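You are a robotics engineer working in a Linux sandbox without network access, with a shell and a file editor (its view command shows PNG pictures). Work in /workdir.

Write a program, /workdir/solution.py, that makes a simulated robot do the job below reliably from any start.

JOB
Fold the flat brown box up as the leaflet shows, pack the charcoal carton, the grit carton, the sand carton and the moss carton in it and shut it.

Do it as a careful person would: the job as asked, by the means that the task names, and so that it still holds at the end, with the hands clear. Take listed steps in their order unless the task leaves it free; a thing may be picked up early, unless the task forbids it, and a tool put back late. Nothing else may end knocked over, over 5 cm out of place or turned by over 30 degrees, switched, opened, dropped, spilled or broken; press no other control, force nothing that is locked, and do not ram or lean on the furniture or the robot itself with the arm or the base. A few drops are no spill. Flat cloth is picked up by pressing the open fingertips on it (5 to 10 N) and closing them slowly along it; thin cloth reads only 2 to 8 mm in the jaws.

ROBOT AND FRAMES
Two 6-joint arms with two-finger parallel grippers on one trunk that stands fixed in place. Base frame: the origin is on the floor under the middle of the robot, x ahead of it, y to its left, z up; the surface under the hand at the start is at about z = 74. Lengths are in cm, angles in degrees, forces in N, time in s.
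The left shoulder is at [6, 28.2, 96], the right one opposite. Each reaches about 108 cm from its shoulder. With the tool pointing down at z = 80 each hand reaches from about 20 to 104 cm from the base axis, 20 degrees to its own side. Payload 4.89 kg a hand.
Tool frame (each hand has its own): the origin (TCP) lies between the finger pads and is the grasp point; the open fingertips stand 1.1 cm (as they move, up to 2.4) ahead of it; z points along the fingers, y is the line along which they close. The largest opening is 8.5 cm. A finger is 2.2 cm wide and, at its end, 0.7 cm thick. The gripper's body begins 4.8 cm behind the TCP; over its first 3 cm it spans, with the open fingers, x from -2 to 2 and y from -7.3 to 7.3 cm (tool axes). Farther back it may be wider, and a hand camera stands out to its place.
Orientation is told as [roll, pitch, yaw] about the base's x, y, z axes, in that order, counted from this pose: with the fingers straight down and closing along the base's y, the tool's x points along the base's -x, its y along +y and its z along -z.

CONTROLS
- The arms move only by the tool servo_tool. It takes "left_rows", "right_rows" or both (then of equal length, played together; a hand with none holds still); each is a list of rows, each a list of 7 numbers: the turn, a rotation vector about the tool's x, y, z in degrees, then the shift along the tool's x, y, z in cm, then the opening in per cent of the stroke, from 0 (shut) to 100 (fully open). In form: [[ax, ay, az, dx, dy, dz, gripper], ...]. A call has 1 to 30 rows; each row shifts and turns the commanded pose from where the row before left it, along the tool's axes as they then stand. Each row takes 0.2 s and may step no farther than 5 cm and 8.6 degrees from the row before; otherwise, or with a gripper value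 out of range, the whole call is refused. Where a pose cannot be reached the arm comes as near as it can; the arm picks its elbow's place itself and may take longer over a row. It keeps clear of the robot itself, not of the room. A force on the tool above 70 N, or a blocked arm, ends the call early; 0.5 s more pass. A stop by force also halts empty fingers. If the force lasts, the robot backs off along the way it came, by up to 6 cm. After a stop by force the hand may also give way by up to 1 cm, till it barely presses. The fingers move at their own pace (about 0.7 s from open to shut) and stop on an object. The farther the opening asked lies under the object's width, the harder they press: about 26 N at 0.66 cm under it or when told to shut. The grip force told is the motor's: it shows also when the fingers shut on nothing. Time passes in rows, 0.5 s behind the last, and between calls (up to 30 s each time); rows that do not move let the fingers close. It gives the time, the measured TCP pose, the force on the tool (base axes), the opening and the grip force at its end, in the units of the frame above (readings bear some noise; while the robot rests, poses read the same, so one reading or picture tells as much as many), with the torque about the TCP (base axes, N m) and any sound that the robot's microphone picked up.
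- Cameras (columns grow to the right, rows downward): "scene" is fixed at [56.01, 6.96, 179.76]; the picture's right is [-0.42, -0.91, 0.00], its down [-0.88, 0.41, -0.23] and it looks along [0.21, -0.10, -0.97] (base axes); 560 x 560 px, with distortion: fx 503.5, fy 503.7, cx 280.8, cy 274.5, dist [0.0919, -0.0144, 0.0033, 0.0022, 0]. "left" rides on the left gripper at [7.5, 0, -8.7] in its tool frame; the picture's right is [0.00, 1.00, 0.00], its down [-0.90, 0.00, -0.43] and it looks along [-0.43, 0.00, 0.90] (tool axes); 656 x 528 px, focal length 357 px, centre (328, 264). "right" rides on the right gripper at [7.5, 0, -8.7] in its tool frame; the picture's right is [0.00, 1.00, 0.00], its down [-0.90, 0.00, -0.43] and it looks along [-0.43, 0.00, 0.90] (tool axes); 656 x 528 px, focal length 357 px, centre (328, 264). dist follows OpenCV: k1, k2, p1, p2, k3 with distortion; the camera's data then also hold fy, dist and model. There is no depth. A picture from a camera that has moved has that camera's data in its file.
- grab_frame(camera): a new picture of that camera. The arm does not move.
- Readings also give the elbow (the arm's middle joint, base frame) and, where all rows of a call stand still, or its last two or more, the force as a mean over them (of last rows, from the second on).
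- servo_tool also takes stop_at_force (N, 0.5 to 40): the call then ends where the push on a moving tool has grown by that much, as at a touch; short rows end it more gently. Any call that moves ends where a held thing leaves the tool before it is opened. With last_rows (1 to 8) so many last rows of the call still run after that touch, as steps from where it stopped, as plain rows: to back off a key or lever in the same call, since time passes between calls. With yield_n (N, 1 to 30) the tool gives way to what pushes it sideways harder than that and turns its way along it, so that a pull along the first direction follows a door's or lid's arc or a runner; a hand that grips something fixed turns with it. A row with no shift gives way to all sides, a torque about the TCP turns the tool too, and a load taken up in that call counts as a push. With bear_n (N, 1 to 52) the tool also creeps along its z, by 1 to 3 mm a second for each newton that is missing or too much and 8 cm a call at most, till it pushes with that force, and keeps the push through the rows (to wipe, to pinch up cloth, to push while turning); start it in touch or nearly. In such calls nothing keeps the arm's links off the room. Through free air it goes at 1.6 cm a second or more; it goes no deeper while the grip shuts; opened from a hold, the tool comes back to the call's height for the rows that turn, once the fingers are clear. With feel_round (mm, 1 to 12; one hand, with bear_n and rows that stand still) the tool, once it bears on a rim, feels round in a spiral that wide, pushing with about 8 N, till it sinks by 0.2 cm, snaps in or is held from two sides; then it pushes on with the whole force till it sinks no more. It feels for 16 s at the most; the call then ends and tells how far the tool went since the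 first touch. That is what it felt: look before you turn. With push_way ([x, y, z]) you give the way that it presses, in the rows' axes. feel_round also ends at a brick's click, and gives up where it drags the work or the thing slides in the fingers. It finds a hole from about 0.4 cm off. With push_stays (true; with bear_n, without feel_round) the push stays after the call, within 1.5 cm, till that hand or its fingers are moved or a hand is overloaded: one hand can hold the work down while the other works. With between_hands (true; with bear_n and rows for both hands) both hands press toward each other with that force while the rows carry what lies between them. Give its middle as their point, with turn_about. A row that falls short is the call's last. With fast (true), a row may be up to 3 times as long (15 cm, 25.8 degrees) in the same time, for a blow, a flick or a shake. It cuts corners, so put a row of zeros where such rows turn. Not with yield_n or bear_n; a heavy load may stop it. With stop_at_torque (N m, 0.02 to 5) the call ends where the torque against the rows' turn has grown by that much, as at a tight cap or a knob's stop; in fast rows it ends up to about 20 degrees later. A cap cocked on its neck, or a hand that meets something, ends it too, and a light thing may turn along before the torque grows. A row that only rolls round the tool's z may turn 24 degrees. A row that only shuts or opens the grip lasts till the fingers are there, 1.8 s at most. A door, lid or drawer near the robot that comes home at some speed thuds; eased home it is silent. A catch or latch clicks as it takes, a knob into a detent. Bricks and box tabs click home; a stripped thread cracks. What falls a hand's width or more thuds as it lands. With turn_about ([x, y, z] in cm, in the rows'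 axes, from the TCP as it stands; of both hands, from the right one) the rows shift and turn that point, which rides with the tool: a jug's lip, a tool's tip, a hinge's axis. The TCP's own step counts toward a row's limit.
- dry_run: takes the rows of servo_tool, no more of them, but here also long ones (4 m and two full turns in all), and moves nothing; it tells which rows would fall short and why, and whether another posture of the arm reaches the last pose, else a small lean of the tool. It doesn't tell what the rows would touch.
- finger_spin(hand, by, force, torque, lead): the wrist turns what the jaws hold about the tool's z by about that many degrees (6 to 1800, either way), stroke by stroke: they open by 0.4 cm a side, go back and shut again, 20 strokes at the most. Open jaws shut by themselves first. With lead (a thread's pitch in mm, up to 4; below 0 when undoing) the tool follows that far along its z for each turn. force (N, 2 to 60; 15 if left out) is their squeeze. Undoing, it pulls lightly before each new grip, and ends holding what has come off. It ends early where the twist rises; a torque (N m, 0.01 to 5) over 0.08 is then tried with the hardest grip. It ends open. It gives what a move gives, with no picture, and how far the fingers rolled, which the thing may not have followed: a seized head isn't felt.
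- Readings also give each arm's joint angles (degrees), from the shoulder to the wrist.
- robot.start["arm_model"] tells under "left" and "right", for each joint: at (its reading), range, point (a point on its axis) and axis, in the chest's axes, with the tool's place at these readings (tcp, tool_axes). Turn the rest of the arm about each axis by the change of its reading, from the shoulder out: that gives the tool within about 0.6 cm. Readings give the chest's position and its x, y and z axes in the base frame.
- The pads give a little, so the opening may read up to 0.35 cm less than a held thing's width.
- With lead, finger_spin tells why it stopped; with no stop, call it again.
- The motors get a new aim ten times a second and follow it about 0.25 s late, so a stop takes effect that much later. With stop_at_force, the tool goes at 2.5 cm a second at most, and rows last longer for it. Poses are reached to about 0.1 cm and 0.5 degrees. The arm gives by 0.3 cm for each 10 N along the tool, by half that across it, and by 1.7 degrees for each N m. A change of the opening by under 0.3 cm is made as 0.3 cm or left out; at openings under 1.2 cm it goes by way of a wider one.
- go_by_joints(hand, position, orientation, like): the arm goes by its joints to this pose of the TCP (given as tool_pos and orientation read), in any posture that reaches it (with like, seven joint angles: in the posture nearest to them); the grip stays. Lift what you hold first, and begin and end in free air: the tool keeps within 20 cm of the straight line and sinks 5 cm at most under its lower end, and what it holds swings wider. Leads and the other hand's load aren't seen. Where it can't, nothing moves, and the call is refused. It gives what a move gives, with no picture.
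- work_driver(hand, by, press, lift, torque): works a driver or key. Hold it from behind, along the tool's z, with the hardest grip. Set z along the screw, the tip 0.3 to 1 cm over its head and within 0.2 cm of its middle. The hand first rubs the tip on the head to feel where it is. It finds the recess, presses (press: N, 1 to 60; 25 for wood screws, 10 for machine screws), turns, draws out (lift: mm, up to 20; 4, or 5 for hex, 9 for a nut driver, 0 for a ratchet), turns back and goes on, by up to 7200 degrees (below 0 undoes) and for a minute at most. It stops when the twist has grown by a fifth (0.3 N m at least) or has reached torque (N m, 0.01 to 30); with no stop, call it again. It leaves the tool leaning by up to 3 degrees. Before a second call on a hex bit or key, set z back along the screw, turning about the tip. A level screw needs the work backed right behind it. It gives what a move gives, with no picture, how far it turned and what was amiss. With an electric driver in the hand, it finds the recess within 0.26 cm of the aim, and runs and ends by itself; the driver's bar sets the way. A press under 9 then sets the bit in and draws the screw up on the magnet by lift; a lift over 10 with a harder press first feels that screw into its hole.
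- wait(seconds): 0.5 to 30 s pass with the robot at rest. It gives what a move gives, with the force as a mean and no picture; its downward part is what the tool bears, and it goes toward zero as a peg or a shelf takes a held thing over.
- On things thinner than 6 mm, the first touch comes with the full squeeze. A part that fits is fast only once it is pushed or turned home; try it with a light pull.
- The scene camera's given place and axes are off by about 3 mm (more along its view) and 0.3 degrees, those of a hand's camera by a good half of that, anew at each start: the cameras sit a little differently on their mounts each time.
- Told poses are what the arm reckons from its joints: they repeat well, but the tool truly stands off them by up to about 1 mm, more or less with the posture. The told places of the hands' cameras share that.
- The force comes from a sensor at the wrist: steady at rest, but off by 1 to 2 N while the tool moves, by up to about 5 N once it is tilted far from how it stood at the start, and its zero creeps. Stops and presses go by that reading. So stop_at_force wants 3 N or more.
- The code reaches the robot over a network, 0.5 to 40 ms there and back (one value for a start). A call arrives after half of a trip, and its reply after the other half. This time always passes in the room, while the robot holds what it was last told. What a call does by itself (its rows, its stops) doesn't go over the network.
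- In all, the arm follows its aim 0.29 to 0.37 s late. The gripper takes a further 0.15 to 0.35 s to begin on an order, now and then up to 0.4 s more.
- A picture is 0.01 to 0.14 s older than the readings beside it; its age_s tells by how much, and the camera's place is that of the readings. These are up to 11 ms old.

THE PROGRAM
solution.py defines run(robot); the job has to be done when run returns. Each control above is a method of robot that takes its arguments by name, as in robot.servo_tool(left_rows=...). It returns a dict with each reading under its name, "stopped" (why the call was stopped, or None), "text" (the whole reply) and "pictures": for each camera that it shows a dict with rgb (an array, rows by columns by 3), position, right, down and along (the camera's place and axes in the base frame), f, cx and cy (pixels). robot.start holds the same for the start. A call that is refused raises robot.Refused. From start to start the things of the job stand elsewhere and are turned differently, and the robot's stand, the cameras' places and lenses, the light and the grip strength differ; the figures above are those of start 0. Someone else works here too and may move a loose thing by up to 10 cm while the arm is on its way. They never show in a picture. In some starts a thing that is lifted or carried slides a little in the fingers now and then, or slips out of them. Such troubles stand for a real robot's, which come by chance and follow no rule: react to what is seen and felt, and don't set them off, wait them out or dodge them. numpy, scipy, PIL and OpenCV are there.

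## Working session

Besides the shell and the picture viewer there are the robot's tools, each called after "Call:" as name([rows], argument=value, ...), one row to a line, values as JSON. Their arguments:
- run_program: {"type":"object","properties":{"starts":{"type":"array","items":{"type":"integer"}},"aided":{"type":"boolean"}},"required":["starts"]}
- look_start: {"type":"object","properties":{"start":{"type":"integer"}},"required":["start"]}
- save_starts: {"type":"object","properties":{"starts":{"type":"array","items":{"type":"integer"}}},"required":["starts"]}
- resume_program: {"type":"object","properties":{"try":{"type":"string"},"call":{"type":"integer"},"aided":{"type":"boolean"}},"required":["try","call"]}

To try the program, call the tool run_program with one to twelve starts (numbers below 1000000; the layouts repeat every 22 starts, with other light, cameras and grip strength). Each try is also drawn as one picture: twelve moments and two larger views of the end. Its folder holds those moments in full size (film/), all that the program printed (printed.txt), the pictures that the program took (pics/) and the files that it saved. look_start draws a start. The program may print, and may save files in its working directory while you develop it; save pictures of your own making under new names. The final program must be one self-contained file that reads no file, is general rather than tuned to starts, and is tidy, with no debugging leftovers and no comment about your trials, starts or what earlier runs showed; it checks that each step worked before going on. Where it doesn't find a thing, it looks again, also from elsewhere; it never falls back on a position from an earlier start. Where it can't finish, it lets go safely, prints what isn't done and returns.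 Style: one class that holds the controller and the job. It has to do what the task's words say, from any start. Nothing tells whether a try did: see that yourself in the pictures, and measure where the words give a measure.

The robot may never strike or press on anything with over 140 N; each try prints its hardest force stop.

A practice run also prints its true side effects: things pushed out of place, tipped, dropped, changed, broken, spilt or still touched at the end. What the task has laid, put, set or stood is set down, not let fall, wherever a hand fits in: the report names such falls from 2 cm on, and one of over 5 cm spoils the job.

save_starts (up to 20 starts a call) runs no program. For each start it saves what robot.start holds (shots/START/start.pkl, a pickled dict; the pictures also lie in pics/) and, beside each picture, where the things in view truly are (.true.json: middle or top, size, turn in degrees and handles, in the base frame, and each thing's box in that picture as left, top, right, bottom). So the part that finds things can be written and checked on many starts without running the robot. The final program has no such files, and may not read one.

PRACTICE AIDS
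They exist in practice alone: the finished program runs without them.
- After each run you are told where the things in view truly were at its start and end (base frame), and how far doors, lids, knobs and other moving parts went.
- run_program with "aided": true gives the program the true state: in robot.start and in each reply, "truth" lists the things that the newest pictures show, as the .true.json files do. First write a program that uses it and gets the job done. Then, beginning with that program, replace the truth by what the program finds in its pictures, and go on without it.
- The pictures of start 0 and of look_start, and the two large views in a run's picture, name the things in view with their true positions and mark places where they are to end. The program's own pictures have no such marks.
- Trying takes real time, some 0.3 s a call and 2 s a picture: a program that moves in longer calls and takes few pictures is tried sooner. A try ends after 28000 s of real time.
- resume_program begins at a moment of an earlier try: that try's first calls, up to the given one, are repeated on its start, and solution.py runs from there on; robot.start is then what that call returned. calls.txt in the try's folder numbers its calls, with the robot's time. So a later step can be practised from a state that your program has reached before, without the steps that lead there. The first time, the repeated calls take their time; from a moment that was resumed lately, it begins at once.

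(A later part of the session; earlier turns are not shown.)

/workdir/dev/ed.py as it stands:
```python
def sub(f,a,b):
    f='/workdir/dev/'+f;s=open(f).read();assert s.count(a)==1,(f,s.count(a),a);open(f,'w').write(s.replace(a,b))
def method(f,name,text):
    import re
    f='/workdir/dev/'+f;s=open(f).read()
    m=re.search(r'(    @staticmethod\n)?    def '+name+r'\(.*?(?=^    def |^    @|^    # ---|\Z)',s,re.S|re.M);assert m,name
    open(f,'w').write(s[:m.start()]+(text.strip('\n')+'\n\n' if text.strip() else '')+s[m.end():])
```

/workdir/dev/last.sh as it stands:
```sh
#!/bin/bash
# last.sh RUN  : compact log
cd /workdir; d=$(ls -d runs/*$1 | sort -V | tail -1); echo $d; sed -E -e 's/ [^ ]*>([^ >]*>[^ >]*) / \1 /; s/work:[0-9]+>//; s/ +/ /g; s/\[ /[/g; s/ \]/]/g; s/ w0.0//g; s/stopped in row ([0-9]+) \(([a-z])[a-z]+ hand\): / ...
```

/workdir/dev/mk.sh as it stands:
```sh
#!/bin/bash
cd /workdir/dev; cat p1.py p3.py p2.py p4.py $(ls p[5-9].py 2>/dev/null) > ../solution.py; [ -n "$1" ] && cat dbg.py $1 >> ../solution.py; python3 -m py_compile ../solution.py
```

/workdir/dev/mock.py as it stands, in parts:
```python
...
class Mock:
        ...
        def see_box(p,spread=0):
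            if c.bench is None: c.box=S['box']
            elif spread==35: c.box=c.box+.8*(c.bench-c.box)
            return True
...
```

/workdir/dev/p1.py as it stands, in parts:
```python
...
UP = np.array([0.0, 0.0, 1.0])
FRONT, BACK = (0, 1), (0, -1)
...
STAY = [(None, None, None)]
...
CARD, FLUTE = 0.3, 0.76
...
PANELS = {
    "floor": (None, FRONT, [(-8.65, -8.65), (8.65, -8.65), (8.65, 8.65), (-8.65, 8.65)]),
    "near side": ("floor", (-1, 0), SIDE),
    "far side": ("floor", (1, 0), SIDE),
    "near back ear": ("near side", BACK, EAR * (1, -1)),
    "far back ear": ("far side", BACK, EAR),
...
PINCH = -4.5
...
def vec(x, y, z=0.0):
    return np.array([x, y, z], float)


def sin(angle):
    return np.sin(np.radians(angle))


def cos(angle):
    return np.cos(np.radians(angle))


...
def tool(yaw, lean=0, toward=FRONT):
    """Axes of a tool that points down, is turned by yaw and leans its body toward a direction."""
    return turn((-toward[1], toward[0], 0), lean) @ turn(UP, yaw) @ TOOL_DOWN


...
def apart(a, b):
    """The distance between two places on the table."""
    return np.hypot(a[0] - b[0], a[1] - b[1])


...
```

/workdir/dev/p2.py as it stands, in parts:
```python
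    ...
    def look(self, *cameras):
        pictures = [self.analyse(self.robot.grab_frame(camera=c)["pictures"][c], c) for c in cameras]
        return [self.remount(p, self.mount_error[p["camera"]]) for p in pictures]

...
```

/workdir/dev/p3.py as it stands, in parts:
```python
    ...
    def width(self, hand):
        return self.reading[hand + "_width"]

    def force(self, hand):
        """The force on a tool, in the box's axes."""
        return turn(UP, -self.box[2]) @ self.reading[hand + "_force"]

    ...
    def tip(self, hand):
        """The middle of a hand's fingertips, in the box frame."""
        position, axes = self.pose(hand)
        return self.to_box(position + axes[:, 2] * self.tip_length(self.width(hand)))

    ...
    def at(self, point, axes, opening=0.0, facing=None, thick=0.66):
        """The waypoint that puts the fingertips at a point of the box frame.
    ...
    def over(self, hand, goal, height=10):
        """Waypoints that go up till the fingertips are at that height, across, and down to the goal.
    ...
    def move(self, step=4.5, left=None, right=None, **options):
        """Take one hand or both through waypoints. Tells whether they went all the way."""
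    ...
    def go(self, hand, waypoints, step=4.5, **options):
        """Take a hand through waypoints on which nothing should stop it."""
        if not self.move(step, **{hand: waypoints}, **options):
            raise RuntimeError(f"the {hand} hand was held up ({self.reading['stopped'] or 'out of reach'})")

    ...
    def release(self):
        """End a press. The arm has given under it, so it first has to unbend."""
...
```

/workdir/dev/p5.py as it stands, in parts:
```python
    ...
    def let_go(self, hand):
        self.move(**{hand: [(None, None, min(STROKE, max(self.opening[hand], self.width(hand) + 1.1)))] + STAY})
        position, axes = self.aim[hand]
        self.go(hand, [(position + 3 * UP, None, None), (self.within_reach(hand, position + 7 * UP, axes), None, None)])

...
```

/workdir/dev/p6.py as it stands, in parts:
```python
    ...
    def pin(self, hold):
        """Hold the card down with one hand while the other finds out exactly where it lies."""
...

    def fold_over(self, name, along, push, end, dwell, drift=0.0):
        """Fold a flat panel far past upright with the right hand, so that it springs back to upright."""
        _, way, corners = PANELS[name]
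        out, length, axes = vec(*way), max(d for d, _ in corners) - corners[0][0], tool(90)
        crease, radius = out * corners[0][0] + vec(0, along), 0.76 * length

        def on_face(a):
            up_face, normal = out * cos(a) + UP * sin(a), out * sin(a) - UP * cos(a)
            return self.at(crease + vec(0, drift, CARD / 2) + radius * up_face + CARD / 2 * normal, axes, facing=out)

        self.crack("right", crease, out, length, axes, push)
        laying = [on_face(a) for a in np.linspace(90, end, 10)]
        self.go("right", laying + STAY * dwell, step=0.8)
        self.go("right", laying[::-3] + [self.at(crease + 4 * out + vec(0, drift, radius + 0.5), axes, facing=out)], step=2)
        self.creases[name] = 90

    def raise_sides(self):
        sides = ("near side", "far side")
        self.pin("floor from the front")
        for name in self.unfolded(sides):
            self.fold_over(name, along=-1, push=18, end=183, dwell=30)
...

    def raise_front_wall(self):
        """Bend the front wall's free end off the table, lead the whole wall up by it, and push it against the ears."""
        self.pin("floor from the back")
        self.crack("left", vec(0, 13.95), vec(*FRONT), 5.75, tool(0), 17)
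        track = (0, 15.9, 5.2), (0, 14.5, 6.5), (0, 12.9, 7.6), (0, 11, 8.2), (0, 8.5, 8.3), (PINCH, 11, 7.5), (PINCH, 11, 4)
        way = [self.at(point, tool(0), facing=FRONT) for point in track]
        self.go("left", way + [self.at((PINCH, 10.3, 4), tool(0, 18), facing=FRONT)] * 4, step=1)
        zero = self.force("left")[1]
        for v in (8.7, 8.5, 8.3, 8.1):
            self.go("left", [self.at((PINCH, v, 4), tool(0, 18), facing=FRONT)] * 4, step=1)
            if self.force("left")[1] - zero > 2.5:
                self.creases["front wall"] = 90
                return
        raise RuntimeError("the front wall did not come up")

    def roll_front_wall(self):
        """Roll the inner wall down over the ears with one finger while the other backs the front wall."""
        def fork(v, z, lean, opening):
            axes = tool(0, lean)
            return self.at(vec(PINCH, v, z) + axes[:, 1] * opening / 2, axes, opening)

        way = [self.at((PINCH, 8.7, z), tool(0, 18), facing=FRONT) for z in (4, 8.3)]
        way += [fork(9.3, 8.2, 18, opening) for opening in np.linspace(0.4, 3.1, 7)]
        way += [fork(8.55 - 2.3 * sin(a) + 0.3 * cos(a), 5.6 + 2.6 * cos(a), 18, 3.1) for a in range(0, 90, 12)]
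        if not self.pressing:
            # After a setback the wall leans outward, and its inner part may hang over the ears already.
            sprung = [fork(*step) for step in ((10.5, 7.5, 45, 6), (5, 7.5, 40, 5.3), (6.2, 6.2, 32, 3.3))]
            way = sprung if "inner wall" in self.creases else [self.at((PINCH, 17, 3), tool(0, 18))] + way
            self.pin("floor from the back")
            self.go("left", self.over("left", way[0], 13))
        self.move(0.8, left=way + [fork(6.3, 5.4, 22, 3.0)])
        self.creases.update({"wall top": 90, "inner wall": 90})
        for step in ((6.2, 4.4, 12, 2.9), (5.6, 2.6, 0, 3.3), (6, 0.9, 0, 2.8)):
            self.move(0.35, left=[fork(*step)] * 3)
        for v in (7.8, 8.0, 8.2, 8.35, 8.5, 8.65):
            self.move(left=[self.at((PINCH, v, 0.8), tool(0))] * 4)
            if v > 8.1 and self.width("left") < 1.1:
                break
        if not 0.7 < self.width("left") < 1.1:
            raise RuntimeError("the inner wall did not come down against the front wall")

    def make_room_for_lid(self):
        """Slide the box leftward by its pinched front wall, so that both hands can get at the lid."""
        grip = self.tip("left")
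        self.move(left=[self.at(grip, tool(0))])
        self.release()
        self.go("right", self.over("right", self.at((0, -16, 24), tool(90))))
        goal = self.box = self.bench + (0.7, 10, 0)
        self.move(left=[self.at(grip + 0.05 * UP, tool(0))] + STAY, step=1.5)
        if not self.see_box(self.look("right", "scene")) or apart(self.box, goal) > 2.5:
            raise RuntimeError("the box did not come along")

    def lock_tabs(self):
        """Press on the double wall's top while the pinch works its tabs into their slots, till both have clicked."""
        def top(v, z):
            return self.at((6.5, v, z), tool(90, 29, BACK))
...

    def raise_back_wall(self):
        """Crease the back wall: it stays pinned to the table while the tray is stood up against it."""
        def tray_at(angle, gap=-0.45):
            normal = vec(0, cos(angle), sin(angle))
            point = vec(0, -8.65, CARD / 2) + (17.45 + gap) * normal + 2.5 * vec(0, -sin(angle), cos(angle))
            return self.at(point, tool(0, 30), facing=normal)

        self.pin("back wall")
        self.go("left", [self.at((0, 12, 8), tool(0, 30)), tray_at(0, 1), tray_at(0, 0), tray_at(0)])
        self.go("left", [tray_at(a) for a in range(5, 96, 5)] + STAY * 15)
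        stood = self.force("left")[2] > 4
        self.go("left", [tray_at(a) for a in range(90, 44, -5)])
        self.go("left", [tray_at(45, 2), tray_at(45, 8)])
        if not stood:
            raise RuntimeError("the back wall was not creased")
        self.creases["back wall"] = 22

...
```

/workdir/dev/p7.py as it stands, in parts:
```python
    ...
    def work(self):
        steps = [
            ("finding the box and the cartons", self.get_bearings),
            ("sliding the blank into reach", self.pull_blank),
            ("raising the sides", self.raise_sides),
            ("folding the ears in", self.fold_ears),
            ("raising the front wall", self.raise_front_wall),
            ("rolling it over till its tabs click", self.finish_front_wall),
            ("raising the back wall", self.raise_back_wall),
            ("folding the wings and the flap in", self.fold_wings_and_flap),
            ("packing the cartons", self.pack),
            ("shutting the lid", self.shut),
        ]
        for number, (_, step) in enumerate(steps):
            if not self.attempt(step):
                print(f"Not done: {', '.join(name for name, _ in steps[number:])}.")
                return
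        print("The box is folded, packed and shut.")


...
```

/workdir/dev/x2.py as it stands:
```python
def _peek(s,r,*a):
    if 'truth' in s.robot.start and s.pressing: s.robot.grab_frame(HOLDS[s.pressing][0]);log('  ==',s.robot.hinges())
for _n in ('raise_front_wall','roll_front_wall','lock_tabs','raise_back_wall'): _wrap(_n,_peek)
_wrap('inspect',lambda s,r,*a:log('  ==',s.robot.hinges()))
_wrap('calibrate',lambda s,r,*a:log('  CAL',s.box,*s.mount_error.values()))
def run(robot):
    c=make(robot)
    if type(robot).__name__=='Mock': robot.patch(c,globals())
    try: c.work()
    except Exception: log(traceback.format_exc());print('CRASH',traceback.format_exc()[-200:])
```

```bash
cd /workdir/dev && cat ed.py && cp p6.py old/p6_056.py && cat > e.py <<'E'
from ed import *
method('p6.py','crack','''    def lift_edge(self, hand, spot, out, axes, push, track):
        """Bend a flat panel up: push on its edge, and let friction carry the edge along a track of (inward, up) steps."""
        def edge(inward, z):
            return self.at(spot - inward * out + z * UP, axes, facing=out)

        way = self.over(hand, edge(-0.7, 1), 10)
        for harder in (0, 2, 4):
            # The near edges overhang the table, and a push on the far ones bends the arm upward.
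            start, depth = {-1: (-0.6, -0.6), 0: (-0.2, -0.2), 1: (-0.2, -0.4)}[out[0]]
            self.go(hand, way + [edge(-0.7, z) for z in (0.3, start, start)])
            zero, bite = self.force(hand) @ out, 0.03 * push
            for _ in range(6):
                self.go(hand, [edge(bite, depth)] * 2, step=0.4)
                missing, height = push + harder - (self.force(hand) @ out - zero), self.tip(hand)[2]
                already_up = (spot - self.tip(hand)) @ out > 0.6
                if already_up or missing < 2 and height < 0.06:
                    break
                bite += np.clip(0.045 * missing, 0, 0.5)
                depth -= np.clip(height, 0, 0.3)
            self.go(hand, [edge(bite + inward, depth + z) for inward, z in track], step=0.5)
            if already_up or self.force(hand) @ out - zero > 1.8:
                return
            way = [edge(-1, track[-1][1])]
        raise RuntimeError("a panel's edge could not be lifted")
''')
method('p6.py','fold_over','''    def fold_over(self, name, along, push, end, dwell, drift=0.0):
        """Fold a flat panel far past upright with the right hand, so that it springs back to upright."""
        _, way, corners = PANELS[name]
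        out, length, axes = vec(*way), max(d for d, _ in corners) - corners[0][0], tool(90)
        crease, radius = out * corners[0][0] + vec(0, along), 0.76 * length

        def beside(r, z, aside=0.0):
            return self.at(crease + r * out + vec(0, aside, z), axes, facing=out)

        self.lift_edge("right", crease + length * out, out, axes, push,
                       [((length - 0.6) * (1 - cos(a)), (length - 0.3) * sin(a)) for a in range(4, 57, 4)])
        # The panel now stands off the table, so the fingertips can take it again from lower down.
        self.go("right", [beside(length + 1, 0.8 * length)] + [beside(length + 0.8, 0.3)] * 2
                + [beside(length * cos(a) + CARD / 2, length * sin(a) - 1.2) for a in (21, 60)], step=0.6)
        laying = [beside(radius * cos(a) + CARD / 2 * sin(a), radius * sin(a) + CARD / 2 * (1 - cos(a)), drift)
                  for a in np.linspace(90, end, 10)]
        self.go("right", laying + STAY * dwell, step=0.8)
        self.go("right", laying[::-3] + [beside(4, radius + 0.5, drift)], step=2)
        self.creases[name] = 90
''')
method('p6.py','raise_front_wall','''    def fork(self, v, z, lean, opening):
        """The waypoint for the left hand astride the front wall, with its inner fingertip at (v, z)."""
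        axes = tool(0, lean)
        return self.at(vec(PINCH, v, z) + axes[:, 1] * opening / 2, axes, opening)

    def raise_front_wall(self):
        """Bend the front wall's free end off the table, wedge the fingers under it and lead the whole wall up."""
        # A light push and a high track break the upper crease of the wall itself, and spare the inner wall's.
        self.lift_edge("left", vec(0, 19.7), vec(*FRONT), tool(0), 12,
                       [(0.04, 0.9), (0.16, 1.8), (0.62, 3.5), (1.2, 4.3), (1.8, 5), (2.7, 5.2), (3.2, 5.3)])
        self.go("left", [self.at((0, 21.3, 5), tool(0))] + [self.fork(21.6, 0.75, 30, 0)] * 3, step=1)
        zero = self.force("left")
        self.go("left", [self.fork(v, z, 30, 0) for v, z in ((19, 0.75), (15.6, 1.7))], step=0.8)
        self.go("left", [self.fork(9.2 + 6.7 * cos(a), 6.7 * sin(a), 30, 0) for a in range(25, 101, 5)], step=0.6)
        if np.linalg.norm((self.force("left") - zero)[1:]) < 1.5:
            raise RuntimeError("the front wall did not come up")
        self.creases["front wall"] = 90
''')
method('p6.py','roll_front_wall','''    def roll_front_wall(self):
        """Roll the inner wall down over the ears with one finger while the other backs the front wall."""
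        def rolled(angle):
            top, lean = min(angle - 10, 97), np.interp(angle, (50, 90, 155), (24, 18, 0))
            v = 8.65 - 0.7 * sin(top) - 4.5 * sin(angle) + CARD / 2 * cos(angle)
            z = 5.45 + 0.7 * cos(top) + 4.5 * cos(angle) + CARD / 2 * sin(angle)
            return self.fork(v, z, lean, (8.75 - v) / cos(lean))

        self.pin("floor from the back")
        if "inner wall" in self.creases:
            # The wall has sprung half open, and comes upright again when its inner part is pushed down.
            way = [self.fork(8.65 + 6.8 * cos(a), 6.8 * sin(a), 45 - a / 5, 5.3) for a in range(60, 136, 5)]
            self.go("left", self.over("left", way[0], 13))
        else:
            self.raise_front_wall()
            way = [self.fork(8.6 - o * cos(24), 6.8 + o * sin(24), 24, o) for o in np.linspace(0.5, 4.3, 8)]
            way += [rolled(angle) for angle in range(55, 101, 5)]
        self.move(0.6, left=way)
        self.creases.update({"wall top": 90, "inner wall": 90})
        for angle in range(108, 159, 10):
            self.move(0.6, left=[rolled(angle - 5), rolled(angle)])
        # A slight pull upward lets the tabs ride over the floor to their slots.
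        for pull in (0, 0.3, 0.6):
            for v, z, opening in ((7.1, 1.7, 1.7), (7.5, 1.9, 1.3), (8.3, 1.9, 0)):
                self.move(0.4, left=[self.fork(v, z + pull, 0, opening)] * 3)
            if 0.7 < self.width("left") < 1.1:
                return
        self.move(left=[(None, None, 7)] + STAY)
        raise RuntimeError("the inner wall did not come down against the front wall")

    def lock_tabs(self):
        """Ease the tabs into their slots, and press on the double wall's top till both have clicked."""
        _, v, z = self.tip("left")
        for down, opening in ((0.4, 0), (0.5, 1.3), (0.5, 2.6)):
            self.move(0.4, left=[self.at((PINCH, v, z - down), tool(0), opening)] * 3)
        self.go("left", [self.at((PINCH, v, 7), tool(0), 2.6)], step=2)
        for u in (0, -4, 4):
            above = self.at((u, v - 0.2, 7), tool(0))
            self.go("left", [above] * 3 + [self.at((u, v - 0.2, 4.4), tool(0))] * 5 + [above], step=0.5)
            if self.clicks >= 2:
                return
        raise RuntimeError("the tabs did not click home")

    def fold_front_wall(self):
        self.roll_front_wall()
        self.lock_tabs()

    def make_room_for_lid(self):
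        """Slide the box leftward by its front wall, so that both hands can get at the lid."""
        grip = (PINCH, 8.3, 1.5)
        self.go("left", self.over("left", self.at(grip, tool(0), 3.0), 8), step=2)
        self.release()
        self.move(left=[(None, None, 0.0)] + STAY)
        self.go("right", self.over("right", self.at((0, -16, 24), tool(90))))
        goal = self.box = self.bench + (0.7, 10, 0)
        self.move(left=[self.at(grip, tool(0))] + STAY, step=1.5)
        self.let_go("left")
        if not self.see_box(self.look("right", "scene")) or apart(self.box, goal) > 2.5:
            raise RuntimeError("the box did not come along")
''')
s=open('p6.py').read()
i=s.rindex('    def make_room_for_lid');j=s.index('    def raise_back_wall')
open('p6.py','w').write(s[:i]+s[j:])
sub('p7.py','''            ("raising the front wall", self.raise_front_wall),
            ("rolling it over till its tabs click", self.finish_front_wall),
''','''            ("raising the front wall and rolling it over till its tabs click", self.fold_front_wall),
            ("making room for the lid", self.make_room_for_lid),
''')
E
python3 e.py; ./mk.sh x2.py; cat mock.py allmock.sh
```

```text
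def sub(f,a,b):
    f='/workdir/dev/'+f;s=open(f).read();assert s.count(a)==1,(f,s.count(a),a);open(f,'w').write(s.replace(a,b))
def method(f,name,text):
    import re
    f='/workdir/dev/'+f;s=open(f).read()
    m=re.search(r'(    @staticmethod\n)?    def '+name+r'\(.*?(?=^    def |^    @|^    # ---|\Z)',s,re.S|re.M);assert m,name
    open(f,'w').write(s[:m.start()]+(text.strip('\n')+'\n\n' if text.strip() else '')+s[m.end():])
import sys,os,json,importlib.util
from kin import *
from common import load,truth
class Mock:
    class Refused(Exception): pass
    def __init__(s,n):
        s.start=load(n);s.T=truth(n);s.start['truth']=list(s.T.values());s.F=min(t['centre'][1] for c in ['scene','left','right'] for t in json.load(open(f'/workdir/shots/{n}/pics/000_{c}.true.json'))['things'] if t['name']=='finial');s.n=0;s.t=0;s.st={};s.mock=True
        if len(sys.argv)>3: s.T['flat brown box'].update(centre=[float(sys.argv[2]),float(sys.argv[3]),74.15],yaw=180)
        for h in('left','right'):
            s.st[h]=dict(p=np.array(s.start[h+'_tool_pos']),R=Rot.from_euler('xyz',s.start[h+'_orientation'],degrees=True).as_matrix()@R0,g=100,q=np.array(s.start[h+'_joint angles'])[IDX])
    def reply(s):
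        r=dict(s.start,pictures={},time_s=round(s.t,1),text='')
        for h,d in s.st.items():
            r[h+'_tool_pos']=list(d['p']);r[h+'_orientation']=list(Rot.from_matrix(d['R']@R0).as_euler('xyz',degrees=True));r[h+'_width']=d['g']*.085
            q=list(d['q']);q.insert(2,0);r[h+'_joint angles']=q
        f=sys._getframe();seen=[]
        while f:
            n,L=f.f_code.co_name,f.f_locals
            if n=='raise_front_wall' and 'zero' in L: r['left_force']=[0,5,0]
            if n=='raise_back_wall': r['left_force']=[0,0,10]
            if n=='press': r[L['hand']+'_force']=[0,0,35]
            if n=='crack' and 'zero' in L: r[L['hand']+'_force']=list(L['out']*20)
            if n=='roll_front_wall' and 'v' in L: r['left_width']=.9
            if n=='pick' and 'position' in L: r[L['hand']+'_width']=L['span']
            seen.append(n);f=f.f_back
        return r
    def servo_tool(s,left_rows=None,right_rows=None,**kw):
        s.n+=1;rows={h:r for h,r in(('left',left_rows),('right',right_rows)) if r};n=len(next(iter(rows.values())));assert 1<=n<=30 and all(len(r)==n for r in rows.values())
        worst=99;err=0;el=180;low=999;w5=1;wall=99;tab=99
        for i in range(n):
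            for h in rows:
                r=np.array(rows[h][i]);d=s.st[h];assert np.linalg.norm(r[:3])<=8.6 and np.linalg.norm(r[3:6])<=5 and 0<=r[6]<=100,r
                d['p']=d['p']+d['R']@r[3:6];d['R']=d['R']@Rot.from_rotvec(r[:3],degrees=True).as_matrix();d['g']=r[6]
                d['q'],e=ik(h,d['p'],d['R'],d['q']);err=max(err,e);el=min(el,d['q'][2]);w5=min(w5,abs(np.sin(np.radians(d['q'][4]))))
            S={h:spheres(h,d['q'],d['g']) for h,d in s.st.items()}
            worst=min(worst,gap(S['left'],S['right']))
            wall=min(wall,(S['right'][:,1]-S['right'][:,3]).min()-s.F+111)
            for a in S.values():
                a=a[(a[:,3]>1.5)&(a[:,0]+a[:,3]>59)]
                if len(a): tab=min(tab,(a[:,2]-a[:,3]).min()-74)
            low=min(low,gap(S['left'],np.array([(x+5*(int(sys.argv[1]) in(4,7,16)),s.F+3.1,z,1) for x in(81.8,86.4,91,95.6) for z in range(75,90,2)])))
        s.t+=.2*n+.5
        if worst<1.2 or err>.1 or el<16 or low<2.5 or w5<.3 or wall<3 or tab<.5:
            import traceback
            st=[f'{f.name}:{f.lineno}' for f in traceback.extract_stack()[3:-3] if f.name!='wrapped']
            print(f'call {s.n} {list(rows)} gap {worst:.1f} err {err:.1f} elbow {el:.0f} post {low:.1f} w5 {w5:.2f} wall {wall:.0f} tab {tab:.1f}',' '.join(st),[d['q'].round().tolist() for d in s.st.values()] if err>.1 else [d['p'].round().tolist() for d in s.st.values()] if worst<1.5 else '')
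        return s.reply()
    def wait(s,seconds): s.t+=seconds;return s.reply()
    def grab_frame(s,camera): return dict(truth=s.start['truth'],pictures={camera:s.start['pictures'][camera]},stopped=None,text='')
    def patch(s,c,G):
        b=s.T['flat brown box'];S=dict(box=np.array([*b['centre'][:2],G['wrap'](b['yaw']-180)]));C={k[:-7]:np.array([*t['centre'][:2],t['yaw']]) for k,t in s.T.items() if 'carton' in k}
        s.c=c;c.look=lambda *a:[None]*len(a);c.calibrate=lambda p:0
        c.mat_near=66.5 if int(sys.argv[1]) in(4,7,16) else 61.8;c.mat_left=s.F-8.3
        def see_box(p,spread=0):
            if c.bench is None: c.box=S['box']
            elif spread==35: c.box=c.box+.8*(c.bench-c.box)
            return True
        def see_cartons(p): c.cartons={k:v.copy() for k,v in C.items() if k not in c.packed};return True
        c.see_box=see_box;c.see_cartons=see_cartons;c.fit_carton=lambda p,q:(q,0,1)
        f=c.shift_carton
        def shift(n,g,goal): f(n,g,goal);s.notes.append(f"{n[:2]}:{g[0][0]}{np.degrees(np.arcsin(g[1][2,0])):.0f}"+('L' if g[2]>5 else '')+('' if c.in_box(goal) else f'>({goal[0]:.0f},{goal[1]:.0f})'));C[n]=np.array(goal)
        c.shift_carton=shift;s.notes=[];c.clicks=2
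        for k,v in dict(fit=lambda *a:(a[3],99,1),stands=lambda *a,**k:True,hide_packed=lambda p:p,lid_tilt=lambda p:0).items(): setattr(c,k,v)
if __name__=='__main__':
    os.makedirs('/tmp/mock',exist_ok=True);os.chdir('/tmp/mock')
    sp=importlib.util.spec_from_file_location('sol','/workdir/solution.py');m=importlib.util.module_from_spec(sp);sp.loader.exec_module(m)
    r=Mock(int(sys.argv[1]));m.run(r);print(sys.argv[1],'calls',r.n,'t',round(r.t),*r.notes)
for n in $(seq 0 21); do echo $n; done | xargs -P2 -I{} sh -c 'python3 mock.py {} > /tmp/mock_{}.txt 2>&1'; for n in $(seq 0 21); do grep -v -E "The box is|99, 99| calls " /tmp/mock_$n.txt | cut -c1-170 | tail -4 | sed "s/^/$n: /"; done
```

```bash
cd /workdir/dev && sed -i "s/n=='crack' and 'zero' in L/n=='lift_edge' and 'zero' in L/; s/n=='roll_front_wall' and 'v' in L/n=='roll_front_wall' and 'pull' in L/" mock.py && sed -i "s/('raise_front_wall','roll_front_wall','lock_tabs','raise_back_wall')/('raise_front_wall','roll_front_wall','lock_tabs')/" x2.py && ./mk.sh x2.py && time sh allmock.sh; ls ../shots | wc -l; cat common.py; du -sh ../runs
```

```text
15: call 132 ['left'] gap 44.1 err 0.0 elbow 59 post 2.1 w5 1.00 wall 31 tab 6.6 attempt:1066 pack:772 shift:61 shift_carton:713 pick:677 go:222 
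15: call 133 ['left'] gap 44.9 err 0.0 elbow 61 post 2.1 w5 1.00 wall 31 tab 4.1 attempt:1066 pack:772 shift:61 shift_carton:713 pick:678 
15: call 135 ['left'] gap 13.0 err 0.0 elbow 52 post 2.4 w5 1.00 wall 31 tab 7.3 attempt:1066 pack:772 shift:61 shift_carton:715 carry:699 
22
import json,pickle,numpy as np,cv2
def load(s): return pickle.load(open(f'/workdir/shots/{s}/start.pkl','rb'))
def truth(s):
    T={}
    for c in ['scene','left','right']:
        for t in json.load(open(f'/workdir/shots/{s}/pics/000_{c}.true.json'))['things']:
            T[t['name']]=t
    return T
def project(p,P):
    P=np.asarray(P,float)-np.asarray(p['position'])
    x=P@np.asarray(p['right']);y=P@np.asarray(p['down']);z=P@np.asarray(p['along'])
    x=x/z;y=y/z
    if p.get('dist') is not None:
        k1,k2,p1,p2,k3=p['dist'];r=x*x+y*y;k=1+k1*r+k2*r*r+k3*r**3
        x,y=x*k+2*p1*x*y+p2*(r+2*x*x),y*k+p1*(r+2*y*y)+2*p2*x*y
    return np.stack([p['cx']+p['f']*x,p['cy']+p.get('fy',p['f'])*y],-1)
def Rz(a):
    a=np.radians(a);return np.array([[np.cos(a),-np.sin(a),0],[np.sin(a),np.cos(a),0],[0,0,1]])
def rect(p,c,yaw,ur,vr,z,res=0.04):
    # picture: columns = -v , rows = -u (as seen by the robot from above)
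    v=np.arange(vr[1],vr[0],-res);u=np.arange(ur[1],ur[0],-res)
    V,U=np.meshgrid(v,u)
    P=np.stack([U,V,0*U],-1)@Rz(yaw).T+[c[0],c[1],z]
    q=project(p,P).astype(np.float32)
    return cv2.remap(p['rgb'],q[...,0],q[...,1],cv2.INTER_CUBIC)
def loadpic(path):
    p=json.load(open(path.replace('.png','.json')));p['rgb']=cv2.imread(path)[:,:,::-1].copy()
    for k in ['position','right','down','along']: p[k]=np.array(p[k])
    return p
1.4G	../runs
real	0m46.369s
user	1m29.149s
sys	0m1.592s
```

Call:
save_starts(starts=[22,23,24,25,26,27,28,29,30,31,32,33,34,35,36,37,38,39,40,41])

```text
shots/22: start.pkl, pics/000_scene.true.json, pics/000_right.true.json, pics/000_left.true.json
shots/23: start.pkl, pics/000_scene.true.json, pics/000_right.true.json, pics/000_left.true.json
shots/24: start.pkl, pics/000_scene.true.json, pics/000_right.true.json, pics/000_left.true.json
shots/25: start.pkl, pics/000_scene.true.json, pics/000_right.true.json, pics/000_left.true.json
shots/26: start.pkl, pics/000_scene.true.json, pics/000_right.true.json, pics/000_left.true.json
shots/27: start.pkl, pics/000_scene.true.json, pics/000_right.true.json, pics/000_left.true.json
shots/28: start.pkl, pics/000_scene.true.json, pics/000_right.true.json, pics/000_left.true.json
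shots/29: start.pkl, pics/000_scene.true.json, pics/000_right.true.json, pics/000_left.true.json
shots/30: start.pkl, pics/000_scene.true.json, pics/000_right.true.json, pics/000_left.true.json
shots/31: start.pkl, pics/000_scene.true.json, pics/000_right.true.json, pics/000_left.true.json
shots/32: start.pkl, pics/000_scene.true.json, pics/000_right.true.json, pics/000_left.true.json
shots/33: start.pkl, pics/000_scene.true.json, pics/000_right.true.json, pics/000_left.true.json
shots/34: start.pkl, pics/000_scene.true.json, pics/000_right.true.json, pics/000_left.true.json
shots/35: start.pkl, pics/000_scene.true.json, pics/000_right.true.json, pics/000_left.true.json
shots/36: start.pkl, pics/000_scene.true.json, pics/000_right.true.json, pics/000_left.true.json
shots/37: start.pkl, pics/000_scene.true.json, pics/000_right.true.json, pics/000_left.true.json
shots/38: start.pkl, pics/000_scene.true.json, pics/000_right.true.json, pics/000_left.true.json
shots/39: start.pkl, pics/000_scene.true.json, pics/000_right.true.json, pics/000_left.true.json
shots/40: start.pkl, pics/000_scene.true.json, pics/000_right.true.json, pics/000_left.true.json
shots/41: start.pkl, pics/000_scene.true.json, pics/000_right.true.json, pics/000_left.true.json
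```

Call:
run_program(starts=[1,5,9], aided=true)

```text
start 1: the program ran to its end; ended at 519 s after 254 calls; force stops 0; side effects: sand carton was let fall 4 cm into its place; picture: runs/065_start1/film.png
truly, at the start (base frame, cm): flat brown box middle [73.1, -14.1, 74.1], turned -170.0 degrees; charcoal carton middle [69.2, 13.2, 75.0], turned -4.0 degrees; flat brown box inside top [73.1, -14.2, 74.3], turned -170.0 degrees; grit carton middle [81.9, 13.0, 75.0], turned 149.0 degrees; sand carton middle [68.2, 25.5, 75.0], turned -3.0 degrees; moss carton middle [100.3, 4.1, 75.0], turned -60.0 degrees; corner post middle [81.8, 36.5, 81.9], turned -90.0 degrees; flat brown box right back ear middle [63.9, -27.1, 74.1], turned to 0.0 degrees (shut 90.0, open 0.0); finial middle [68.2, 33.4, 75.4], turned -90.0 degrees; flat brown box right side middle [61.9, -16.0, 74.1], turned to 0.0 degrees (shut 90.0, open 0.0); finial middle [68.2, 38.0, 75.4], turned -90.0 degrees; finial middle [72.8, 33.4, 75.4], turned -90.0 degrees; finial middle [72.8, 38.0, 75.4], turned -90.0 degrees; corner post middle [86.4, 36.5, 81.9], turned -90.0 degrees; flat brown box right lid wing middle [66.8, -38.0, 74.1], turned to 0.0 degrees (shut 90.0, open 0.0); flat brown box back wall middle [75.0, -25.2, 74.1], turned to -0.0 degrees (shut 90.0, open 0.0)
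truly, at the end (base frame, cm): flat brown box middle [69.8, -7.4, 74.1], turned -179.0 degrees; flat brown box lid middle [69.8, -8.2, 79.7], turned to 90.5 degrees (shut 90.0, open 0.0); flat brown box wall top middle [69.7, 0.9, 79.5], turned to 87.8 degrees (shut 90.0, open 0.0); flat brown box right lid wing middle [61.6, -7.8, 77.7], turned to 90.4 degrees (shut 90.0, open 0.0); flat brown box lid flap middle [69.8, 0.1, 77.8], turned to 88.9 degrees (shut 90.0, open 0.0); flat brown box right side middle [61.2, -7.5, 76.8], turned to 89.8 degrees (shut 90.0, open 0.0); flat brown box back wall middle [69.9, -16.2, 76.8], turned to 87.5 degrees (shut 90.0, open 0.0); flat brown box right back ear middle [64.2, -15.8, 76.8], turned to 89.5 degrees (shut 90.0, open 0.0); flat brown box left lid wing middle [78.0, -7.7, 77.7], turned to 91.4 degrees (shut 90.0, open 0.0); flat brown box inner wall middle [69.8, 0.5, 76.9], turned to 91.4 degrees (shut 90.0, open 0.0); flat brown box front wall middle [69.7, 1.2, 76.8], turned to 89.5 degrees (shut 90.0, open 0.0); flat brown box right front ear middle [64.0, 0.9, 76.8], turned to 89.6 degrees (shut 90.0, open 0.0); flat brown box left side middle [78.5, -7.4, 76.8], turned to 89.4 degrees (shut 90.0, open 0.0); leaflet middle [112.3, -25.7, 87.3], turned -74.0 degrees
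truly, parts that move: flat brown box right back ear turns from 90 (shut) to 0 (open) degrees: 0 at the start, -78.8 to 164.4 on the way, 89.5 at the end; flat brown box right side turns from 90 (shut) to 0 (open) degrees: 0 at the start, -0.3 to 161.4 on the way, 89.8 at the end; flat brown box right lid wing turns from 90 (shut) to 0 (open) degrees: 0 at the start, -0.1 to 168.3 on the way, 90.4 at the end; flat brown box back wall turns from 90 (shut) to 0 (open) degrees: -0 at the start, -0.3 to 91.2 on the way, 87.5 at the end; flat brown box lid turns from 90 (shut) to 0 (open) degrees: 0 at the start, -2.3 to 91 on the way, 90.5 at the end; flat brown box inner wall turns from 90 (shut) to 0 (open) degrees: -0 at the start, -0 to 109.9 on the way, 91.4 at the end; flat brown box wall top turns from 90 (shut) to 0 (open) degrees: -0 at the start, -0 to 97.3 on the way, 87.8 at the end; flat brown box lid flap turns from 90 (shut) to 0 (open) degrees: 0 at the start, 0 to 152.6 on the way, 88.9 at the end
The box is folded, packed and shut.

start 5: the program ran to its end; ended at 569 s after 453 calls; force stops 0; side effects: none; picture: runs/065_start5/film.png
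truly, at the start (base frame, cm): flat brown box middle [79.3, -21.8, 74.1], turned 166.0 degrees; charcoal carton middle [70.5, 16.5, 75.0], turned 89.0 degrees; flat brown box inside top [79.2, -22.0, 74.3], turned 166.0 degrees; grit carton middle [64.4, -5.0, 75.0], turned -106.0 degrees; sand carton middle [87.1, 12.6, 75.0], turned -29.0 degrees; moss carton middle [76.8, 4.1, 75.0], turned 129.0 degrees; flat brown box lid middle [74.1, -43.3, 74.1], turned to 0.0 degrees (shut 90.0, open 0.0); flat brown box right lid wing middle [64.0, -41.3, 74.1], turned to 0.0 degrees (shut 90.0, open 0.0); flat brown box back wall middle [76.6, -32.8, 74.1], turned to -0.0 degrees (shut 90.0, open 0.0); flat brown box right back ear middle [65.6, -30.1, 74.1], turned to 0.0 degrees (shut 90.0, open 0.0); flat brown box lid flap middle [71.7, -53.4, 74.1], turned to 0.0 degrees (shut 90.0, open 0.0); flat brown box left lid wing middle [84.0, -46.1, 74.1], turned to 0.0 degrees (shut 90.0, open 0.0); flat brown box left back ear middle [87.6, -35.4, 74.1], turned to 0.0 degrees (shut 90.0, open 0.0); finial middle [68.2, 23.4, 75.4], turned -90.0 degrees; finial middle [68.2, 28.0, 75.4], turned -90.0 degrees; flat brown box right side middle [68.3, -19.2, 74.1], turned to -0.0 degrees (shut 90.0, open 0.0)
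truly, at the end (base frame, cm): flat brown box middle [69.4, -13.9, 74.1], turned -175.0 degrees; charcoal carton middle [70.5, 16.5, 75.0], turned 89.0 degrees; flat brown box inside top [69.4, -14.1, 74.3], turned -175.0 degrees; grit carton middle [65.4, 7.0, 75.0], turned -106.0 degrees; sand carton middle [87.1, 12.6, 75.0], turned -29.0 degrees; moss carton middle [76.8, 4.1, 75.0], turned 129.0 degrees; flat brown box lid flap middle [71.8, -43.1, 81.7], turned to 82.4 degrees (shut 90.0, open 0.0); flat brown box left lid wing middle [79.3, -34.7, 79.6], turned to 91.6 degrees (shut 90.0, open 0.0); flat brown box right lid wing middle [63.0, -36.0, 79.6], turned to 90.6 degrees (shut 90.0, open 0.0); flat brown box lid middle [71.2, -35.5, 77.5], turned to -1.1 degrees (shut 90.0, open 0.0); flat brown box wall top middle [68.7, -5.6, 79.5], turned to 88.8 degrees (shut 90.0, open 0.0); flat brown box front wall middle [68.6, -5.2, 76.8], turned to 89.5 degrees (shut 90.0, open 0.0); flat brown box inner wall middle [68.7, -5.9, 76.9], turned to 90.4 degrees (shut 90.0, open 0.0); corner post middle [81.8, 26.5, 81.9], turned -90.0 degrees; corner post middle [86.4, 26.5, 81.9], turned -90.0 degrees; flat brown box right front ear middle [63.0, -6.1, 76.8], turned to 89.6 degrees (shut 90.0, open 0.0)
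truly, parts that move: flat brown box lid turns from 90 (shut) to 0 (open) degrees: 0 at the start, -2.1 to 5.2 on the way, -1.1 at the end; flat brown box right lid wing turns from 90 (shut) to 0 (open) degrees: 0 at the start, 0 to 169 on the way, 90.6 at the end; flat brown box back wall turns from 90 (shut) to 0 (open) degrees: -0 at the start, -0.2 to 91 on the way, 15.1 at the end; flat brown box right back ear turns from 90 (shut) to 0 (open) degrees: 0 at the start, -78.9 to 168 on the way, 89.1 at the end; flat brown box lid flap turns from 90 (shut) to 0 (open) degrees: 0 at the start, 0 to 153.6 on the way, 82.4 at the end; flat brown box left lid wing turns from 90 (shut) to 0 (open) degrees: 0 at the start, 0 to 170.2 on the way, 91.6 at the end; flat brown box left back ear turns from 90 (shut) to 0 (open) degrees: 0 at the start, -78.9 to 165.3 on the way, 88 at the end; flat brown box right side turns from 90 (shut) to 0 (open) degrees: -0 at the start, -0.3 to 161.4 on the way, 90 at the end
Setback: the box and the cartons were not all found.
Setback: the box and the cartons were not all found.
Setback: the box and the cartons were not all found.
Setback: the box and the cartons were not all found.
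Setback: the box and the cartons were not all found.
Setback: the box and the cartons were not all found.
Setback: the box and the cartons were not all found.
Setback: the box and the cartons were not all found.
Setback: the box and the cartons were not all found.
Not done: packing the cartons, shutting the lid.

start 9: the program ran to its end; ended at 442 s after 293 calls; force stops 0; side effects: none; picture: runs/065_start9/film.png
truly, at the start (base frame, cm): flat brown box middle [82.4, -18.9, 74.2], turned 178.0 degrees; charcoal carton middle [65.5, 31.4, 75.0], turned 60.0 degrees; flat brown box inside top [82.4, -19.1, 74.3], turned 178.0 degrees; grit carton middle [74.0, 20.6, 75.0], turned 60.0 degrees; sand carton middle [67.1, 1.4, 75.0], turned 22.0 degrees; moss carton middle [82.6, 22.4, 75.0], turned -56.0 degrees; finial middle [68.2, 38.4, 75.4], turned -90.0 degrees; corner post middle [81.8, 41.5, 81.9], turned -90.0 degrees; flat brown box right back ear middle [70.7, -29.7, 74.2], turned to -0.0 degrees (shut 90.0, open 0.0); finial middle [72.8, 38.4, 75.4], turned -90.0 degrees; flat brown box right side middle [71.1, -18.5, 74.2], turned to -0.0 degrees (shut 90.0, open 0.0); finial middle [68.2, 43.0, 75.4], turned -90.0 degrees; finial middle [72.8, 43.0, 75.4], turned -90.0 degrees; corner post middle [86.4, 41.5, 81.9], turned -90.0 degrees; flat brown box back wall middle [82.0, -30.2, 74.2], turned to -0.1 degrees (shut 90.0, open 0.0); flat brown box right lid wing middle [71.4, -41.0, 74.1], turned to -0.0 degrees (shut 90.0, open 0.0)
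truly, at the end (base frame, cm): flat brown box middle [70.1, -12.7, 74.1], turned -179.0 degrees; charcoal carton middle [65.5, 31.4, 75.0], turned 60.0 degrees; flat brown box inside top [70.1, -12.9, 74.3], turned -179.0 degrees; grit carton middle [74.0, 20.6, 75.0], turned 60.0 degrees; sand carton middle [74.3, 6.0, 75.0], turned 13.0 degrees; moss carton middle [82.6, 22.4, 75.0], turned -56.0 degrees; flat brown box lid flap middle [70.7, -41.5, 83.0], turned to 82.2 degrees (shut 90.0, open 0.0); flat brown box left lid wing middle [78.7, -33.7, 80.4], turned to 91.7 degrees (shut 90.0, open 0.0); flat brown box right lid wing middle [62.3, -34.0, 80.4], turned to 90.7 degrees (shut 90.0, open 0.0); flat brown box lid middle [70.5, -34.2, 78.4], turned to -1.1 degrees (shut 90.0, open 0.0); flat brown box wall top middle [70.0, -4.4, 79.5], turned to 89.6 degrees (shut 90.0, open 0.0); flat brown box front wall middle [70.0, -4.0, 76.8], turned to 89.5 degrees (shut 90.0, open 0.0); flat brown box inner wall middle [70.0, -4.7, 76.8], turned to 89.7 degrees (shut 90.0, open 0.0); flat brown box right front ear middle [64.3, -4.5, 76.8], turned to 89.6 degrees (shut 90.0, open 0.0); flat brown box left back ear middle [76.0, -21.0, 76.8], turned to 88.4 degrees (shut 90.0, open 0.0); flat brown box back wall middle [70.3, -23.9, 75.0], turned to 19.0 degrees (shut 90.0, open 0.0)
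truly, parts that move: flat brown box right back ear turns from 90 (shut) to 0 (open) degrees: -0 at the start, -78.9 to 165 on the way, 87.8 at the end; flat brown box right side turns from 90 (shut) to 0 (open) degrees: -0 at the start, -0.1 to 161.4 on the way, 90 at the end; flat brown box back wall turns from 90 (shut) to 0 (open) degrees: -0.1 at the start, -0.2 to 91.1 on the way, 19 at the end; flat brown box right lid wing turns from 90 (shut) to 0 (open) degrees: -0 at the start, -0 to 169 on the way, 90.7 at the end; flat brown box lid turns from 90 (shut) to 0 (open) degrees: 0.1 at the start, -1.9 to 5.5 on the way, -1.1 at the end; flat brown box inner wall turns from 90 (shut) to 0 (open) degrees: 0 at the start, -0.5 to 109.6 on the way, 89.7 at the end; flat brown box lid flap turns from 90 (shut) to 0 (open) degrees: -0 at the start, -0 to 153.2 on the way, 82.2 at the end; flat brown box wall top turns from 90 (shut) to 0 (open) degrees: -0 at the start, -0 to 97.4 on the way, 89.6 at the end
Setback: the box and the cartons were not all found.
Setback: the box and the cartons were not all found.
Setback: the box and the cartons were not all found.
Setback: the box and the cartons were not all found.
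Not done: packing the cartons, shutting the lid.
```

```bash
cd /workdir/dev && ./last.sh 065_start1 | sed -n '/raise_back_wall/,$p' | grep -E 'pick|carry|let_go|CARTONS' | cut -c1-170 | tail -42; for s in 5 9; do ./last.sh 065_start$s | grep -E 'CARTONS' | cut -c1-200 | sed -n '1,3p;$p'; done
```

```text
175 t=377 shift_carton:713>pick:680 l [-1.48 32.84 0.76] F[0.7 0.3 1.1] w4.4 
176 t=381 shift_carton:715>carry:699 l [3.2 3.28 8.01] F[-0.1 0.8 -0.5] w4.4 
177 t=385 shift_carton:715>carry:700 l [3.29 3.27 1.05] F[-0. -0.2 1.] w4.4 STOP15l touch
178 t=386 shift_carton:717>let_go:704 l [3.29 3.27 1.26] F[-0.5 -0.2 0.9] w5.57 
179 t=388 shift_carton:717>let_go:706 l [3.28 3.26 8.23] F[-0.4 0. 0.1] w5.52 
 CARTONS True sand [73.3 -3.23 -89.62] e[0.2 0.97] moss [100.46 3.97 -59.47] e[0.16 -0.13]
184 t=396 shift_carton:713>pick:670 l [3.42 4.19 11.41] F[0. 0.2 1.] w6.25 
186 t=397 shift_carton:713>pick:677 l [3.17 3.64 6.87] F[0.9 0.6 0.8] w6.25 
187 t=400 shift_carton:713>pick:678 l [3.19 3.67 1.4] F[-0.1 -0.2 1.2] w6.25 
188 t=402 shift_carton:713>pick:680 l [3.2 3.67 1.04] F[-0.2 -0.2 1.] w4.4 
189 t=403 shift_carton:715>carry:699 l [3.32 3.33 7.86] F[0.1 0.3 0.3] w3.43 STOP5l the held thing left the tool; the commanded pose is now the measured one
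190 t=405 shift_carton:717>let_go:704 l [3.32 3.33 8.01] F[0.1 0.5 0.1] w4.51 
191 t=406 shift_carton:717>let_go:706 l [3.29 3.32 15.02] F[-0.2 -0.2 0.5] w4.51 
 CARTONS True sand [73. -3.05 -89.06] e[0.2 0.95] moss [100.42 3.95 -59.71] e[0.12 -0.15]
196 t=414 shift_carton:713>pick:670 l [3.08 4.37 11.38] F[-0.1 0. 1.1] w6.25 
198 t=415 shift_carton:713>pick:677 l [2.91 3.71 6.9] F[0.2 0.5 1.] w6.25 
199 t=418 shift_carton:713>pick:678 l [2.93 3.72 1.36] F[0.3 -0. 0.9] w6.25 
200 t=420 shift_carton:713>pick:680 l [2.94 3.72 1.] F[0.7 -0. 1.6] w4.4 
201 t=422 shift_carton:715>carry:699 l [3.3 3.32 7.96] F[-0.2 -0.5 -0.9] w4.4 
202 t=426 shift_carton:715>carry:700 l [3.29 3.31 0.99] F[0.6 -0.6 1.5] w4.4 STOP15l touch
203 t=427 shift_carton:717>let_go:704 l [3.29 3.31 1.2] F[-0.1 -0.7 1.2] w5.57 
204 t=428 shift_carton:717>let_go:706 l [3.35 3.29 8.17] F[0. 0.5 0.3] w5.57 
 CARTONS False
 CARTONS True sand [73.17 -4.43 -89.88] e[0.07 -0.03] moss [100.45 3.95 -60.04] e[0.15 -0.15]
214 t=442 shift_carton:713>pick:670 r [24.78 8.14 9.76] F[-0.5 0.1 -0.1] w8.01 
216 t=443 shift_carton:713>pick:677 r [30.02 11.59 4.49] F[-0.5 0.8 0.1] w8.01 
217 t=444 shift_carton:713>pick:678 r [30.03 11.55 1.93] F[-0.6 0.1 -0.8] w8.01 
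218 t=446 shift_carton:713>pick:680 r [30.36 11.73 1.48] F[-1. 0. 0.5] w6.12 
219 t=449 shift_carton:715>carry:699 r [16.93 -0.19 4.58] F[-0.5 1.1 -0.3] w6.12 
220 t=452 shift_carton:715>carry:700 r [16.94 -0.15 1.5] F[0.2 0.4 0.4] w6.12 STOP7r touch
221 t=453 shift_carton:717>let_go:704 r [16.76 -0.25 1.77] F[0.2 0.1 -0.5] w7.24 
222 t=454 shift_carton:717>let_go:706 r [16.78 -0.26 8.72] F[-1.1 0.6 -1.2] w7.24 
 CARTONS True moss [87.02 -7.57 -58.92] e[0.12 -0.07]
228 t=463 shift_carton:713>pick:670 l [16.04 1.27 11.01] F[0.6 -0.4 0.7] w6.25 
230 t=464 shift_carton:713>pick:677 l [16.77 -0.26 3.71] F[0.5 -0. -0.1] w6.25 
231 t=466 shift_carton:713>pick:678 l [16.75 -0.24 1.2] F[0.5 -0.2 0.3] w6.25 
232 t=467 shift_carton:713>pick:680 l [16.79 -0.3 0.84] F[0.5 -0.2 0.9] w4.31 
233 t=471 shift_carton:715>carry:699 l [-3.52 3.38 8.16] F[0.7 -0. 0.] w4.31 
234 t=475 shift_carton:715>carry:700 l [-3.45 3.26 1.17] F[0.9 -0.6 0.9] w4.31 STOP15l touch
235 t=476 shift_carton:717>let_go:704 l [-3.45 3.3 1.36] F[0.9 0.1 0.8] w5.43 
236 t=478 shift_carton:717>let_go:706 l [-3.48 3.27 8.38] F[0.6 -0. 0.1] w5.43 
 CARTONS True moss [66.44 -4.2 -89.93] e[0.14 0.1]
 CARTONS False grit [64.2 -4.93 73.57] e[-0.2 0.07] sand [86.92 12.62 -27.52] e[-0.18 0.02] moss [76.59 4.02 -51.4] e[-0.21 -0.08]
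 CARTONS False grit [64.29 -4.91 73.88] e[-0.11 0.09] sand [86.87 12.63 -27.68] e[-0.23 0.03] moss [76.61 4.07 -48.71] e[-0.19 -0.03]
 CARTONS False charcoal [64.25 -4.93 73.38] e[-6.25 -21.43] sand [86.94 12.62 -31.36] e[-0.16 0.02] moss [76.58 4.06 -51.34] e[-0.22 -0.04]
 CARTONS False grit [65.31 6.95 74.4] e[-0.09 -0.05] sand [87.04 12.51 -28.14] e[-0.06 -0.09] moss [76.74 4.01 -51.25] e[-0.06 -0.09]
 CARTONS False charcoal [67.31 1.34 21.31] e[1.81 -30.06] grit [74.13 20.77 60.32] e[0.13 0.17] moss [82.63 22.43 -56.32] e[0.03 0.03]
 CARTONS False grit [74.16 20.6 60.64] e[0.16 -0.] sand [67.09 1.42 21.69] e[-0.01 0.02] moss [82.6 22.4 -56.74] e[-0. 0.]
 CARTONS False grit [74.08 20.64 60.11] e[0.08 0.04] sand [67.12 1.49 21.81] e[0.02 0.09] moss [82.62 22.39 -55.69] e[0.02 -0.01]
 CARTONS False grit [74.06 20.66 60.27] e[0.06 0.06] sand [74.35 6.02 13.06] e[0.05 0.02] moss [82.57 22.33 -56.26] e[-0.03 -0.07]
```

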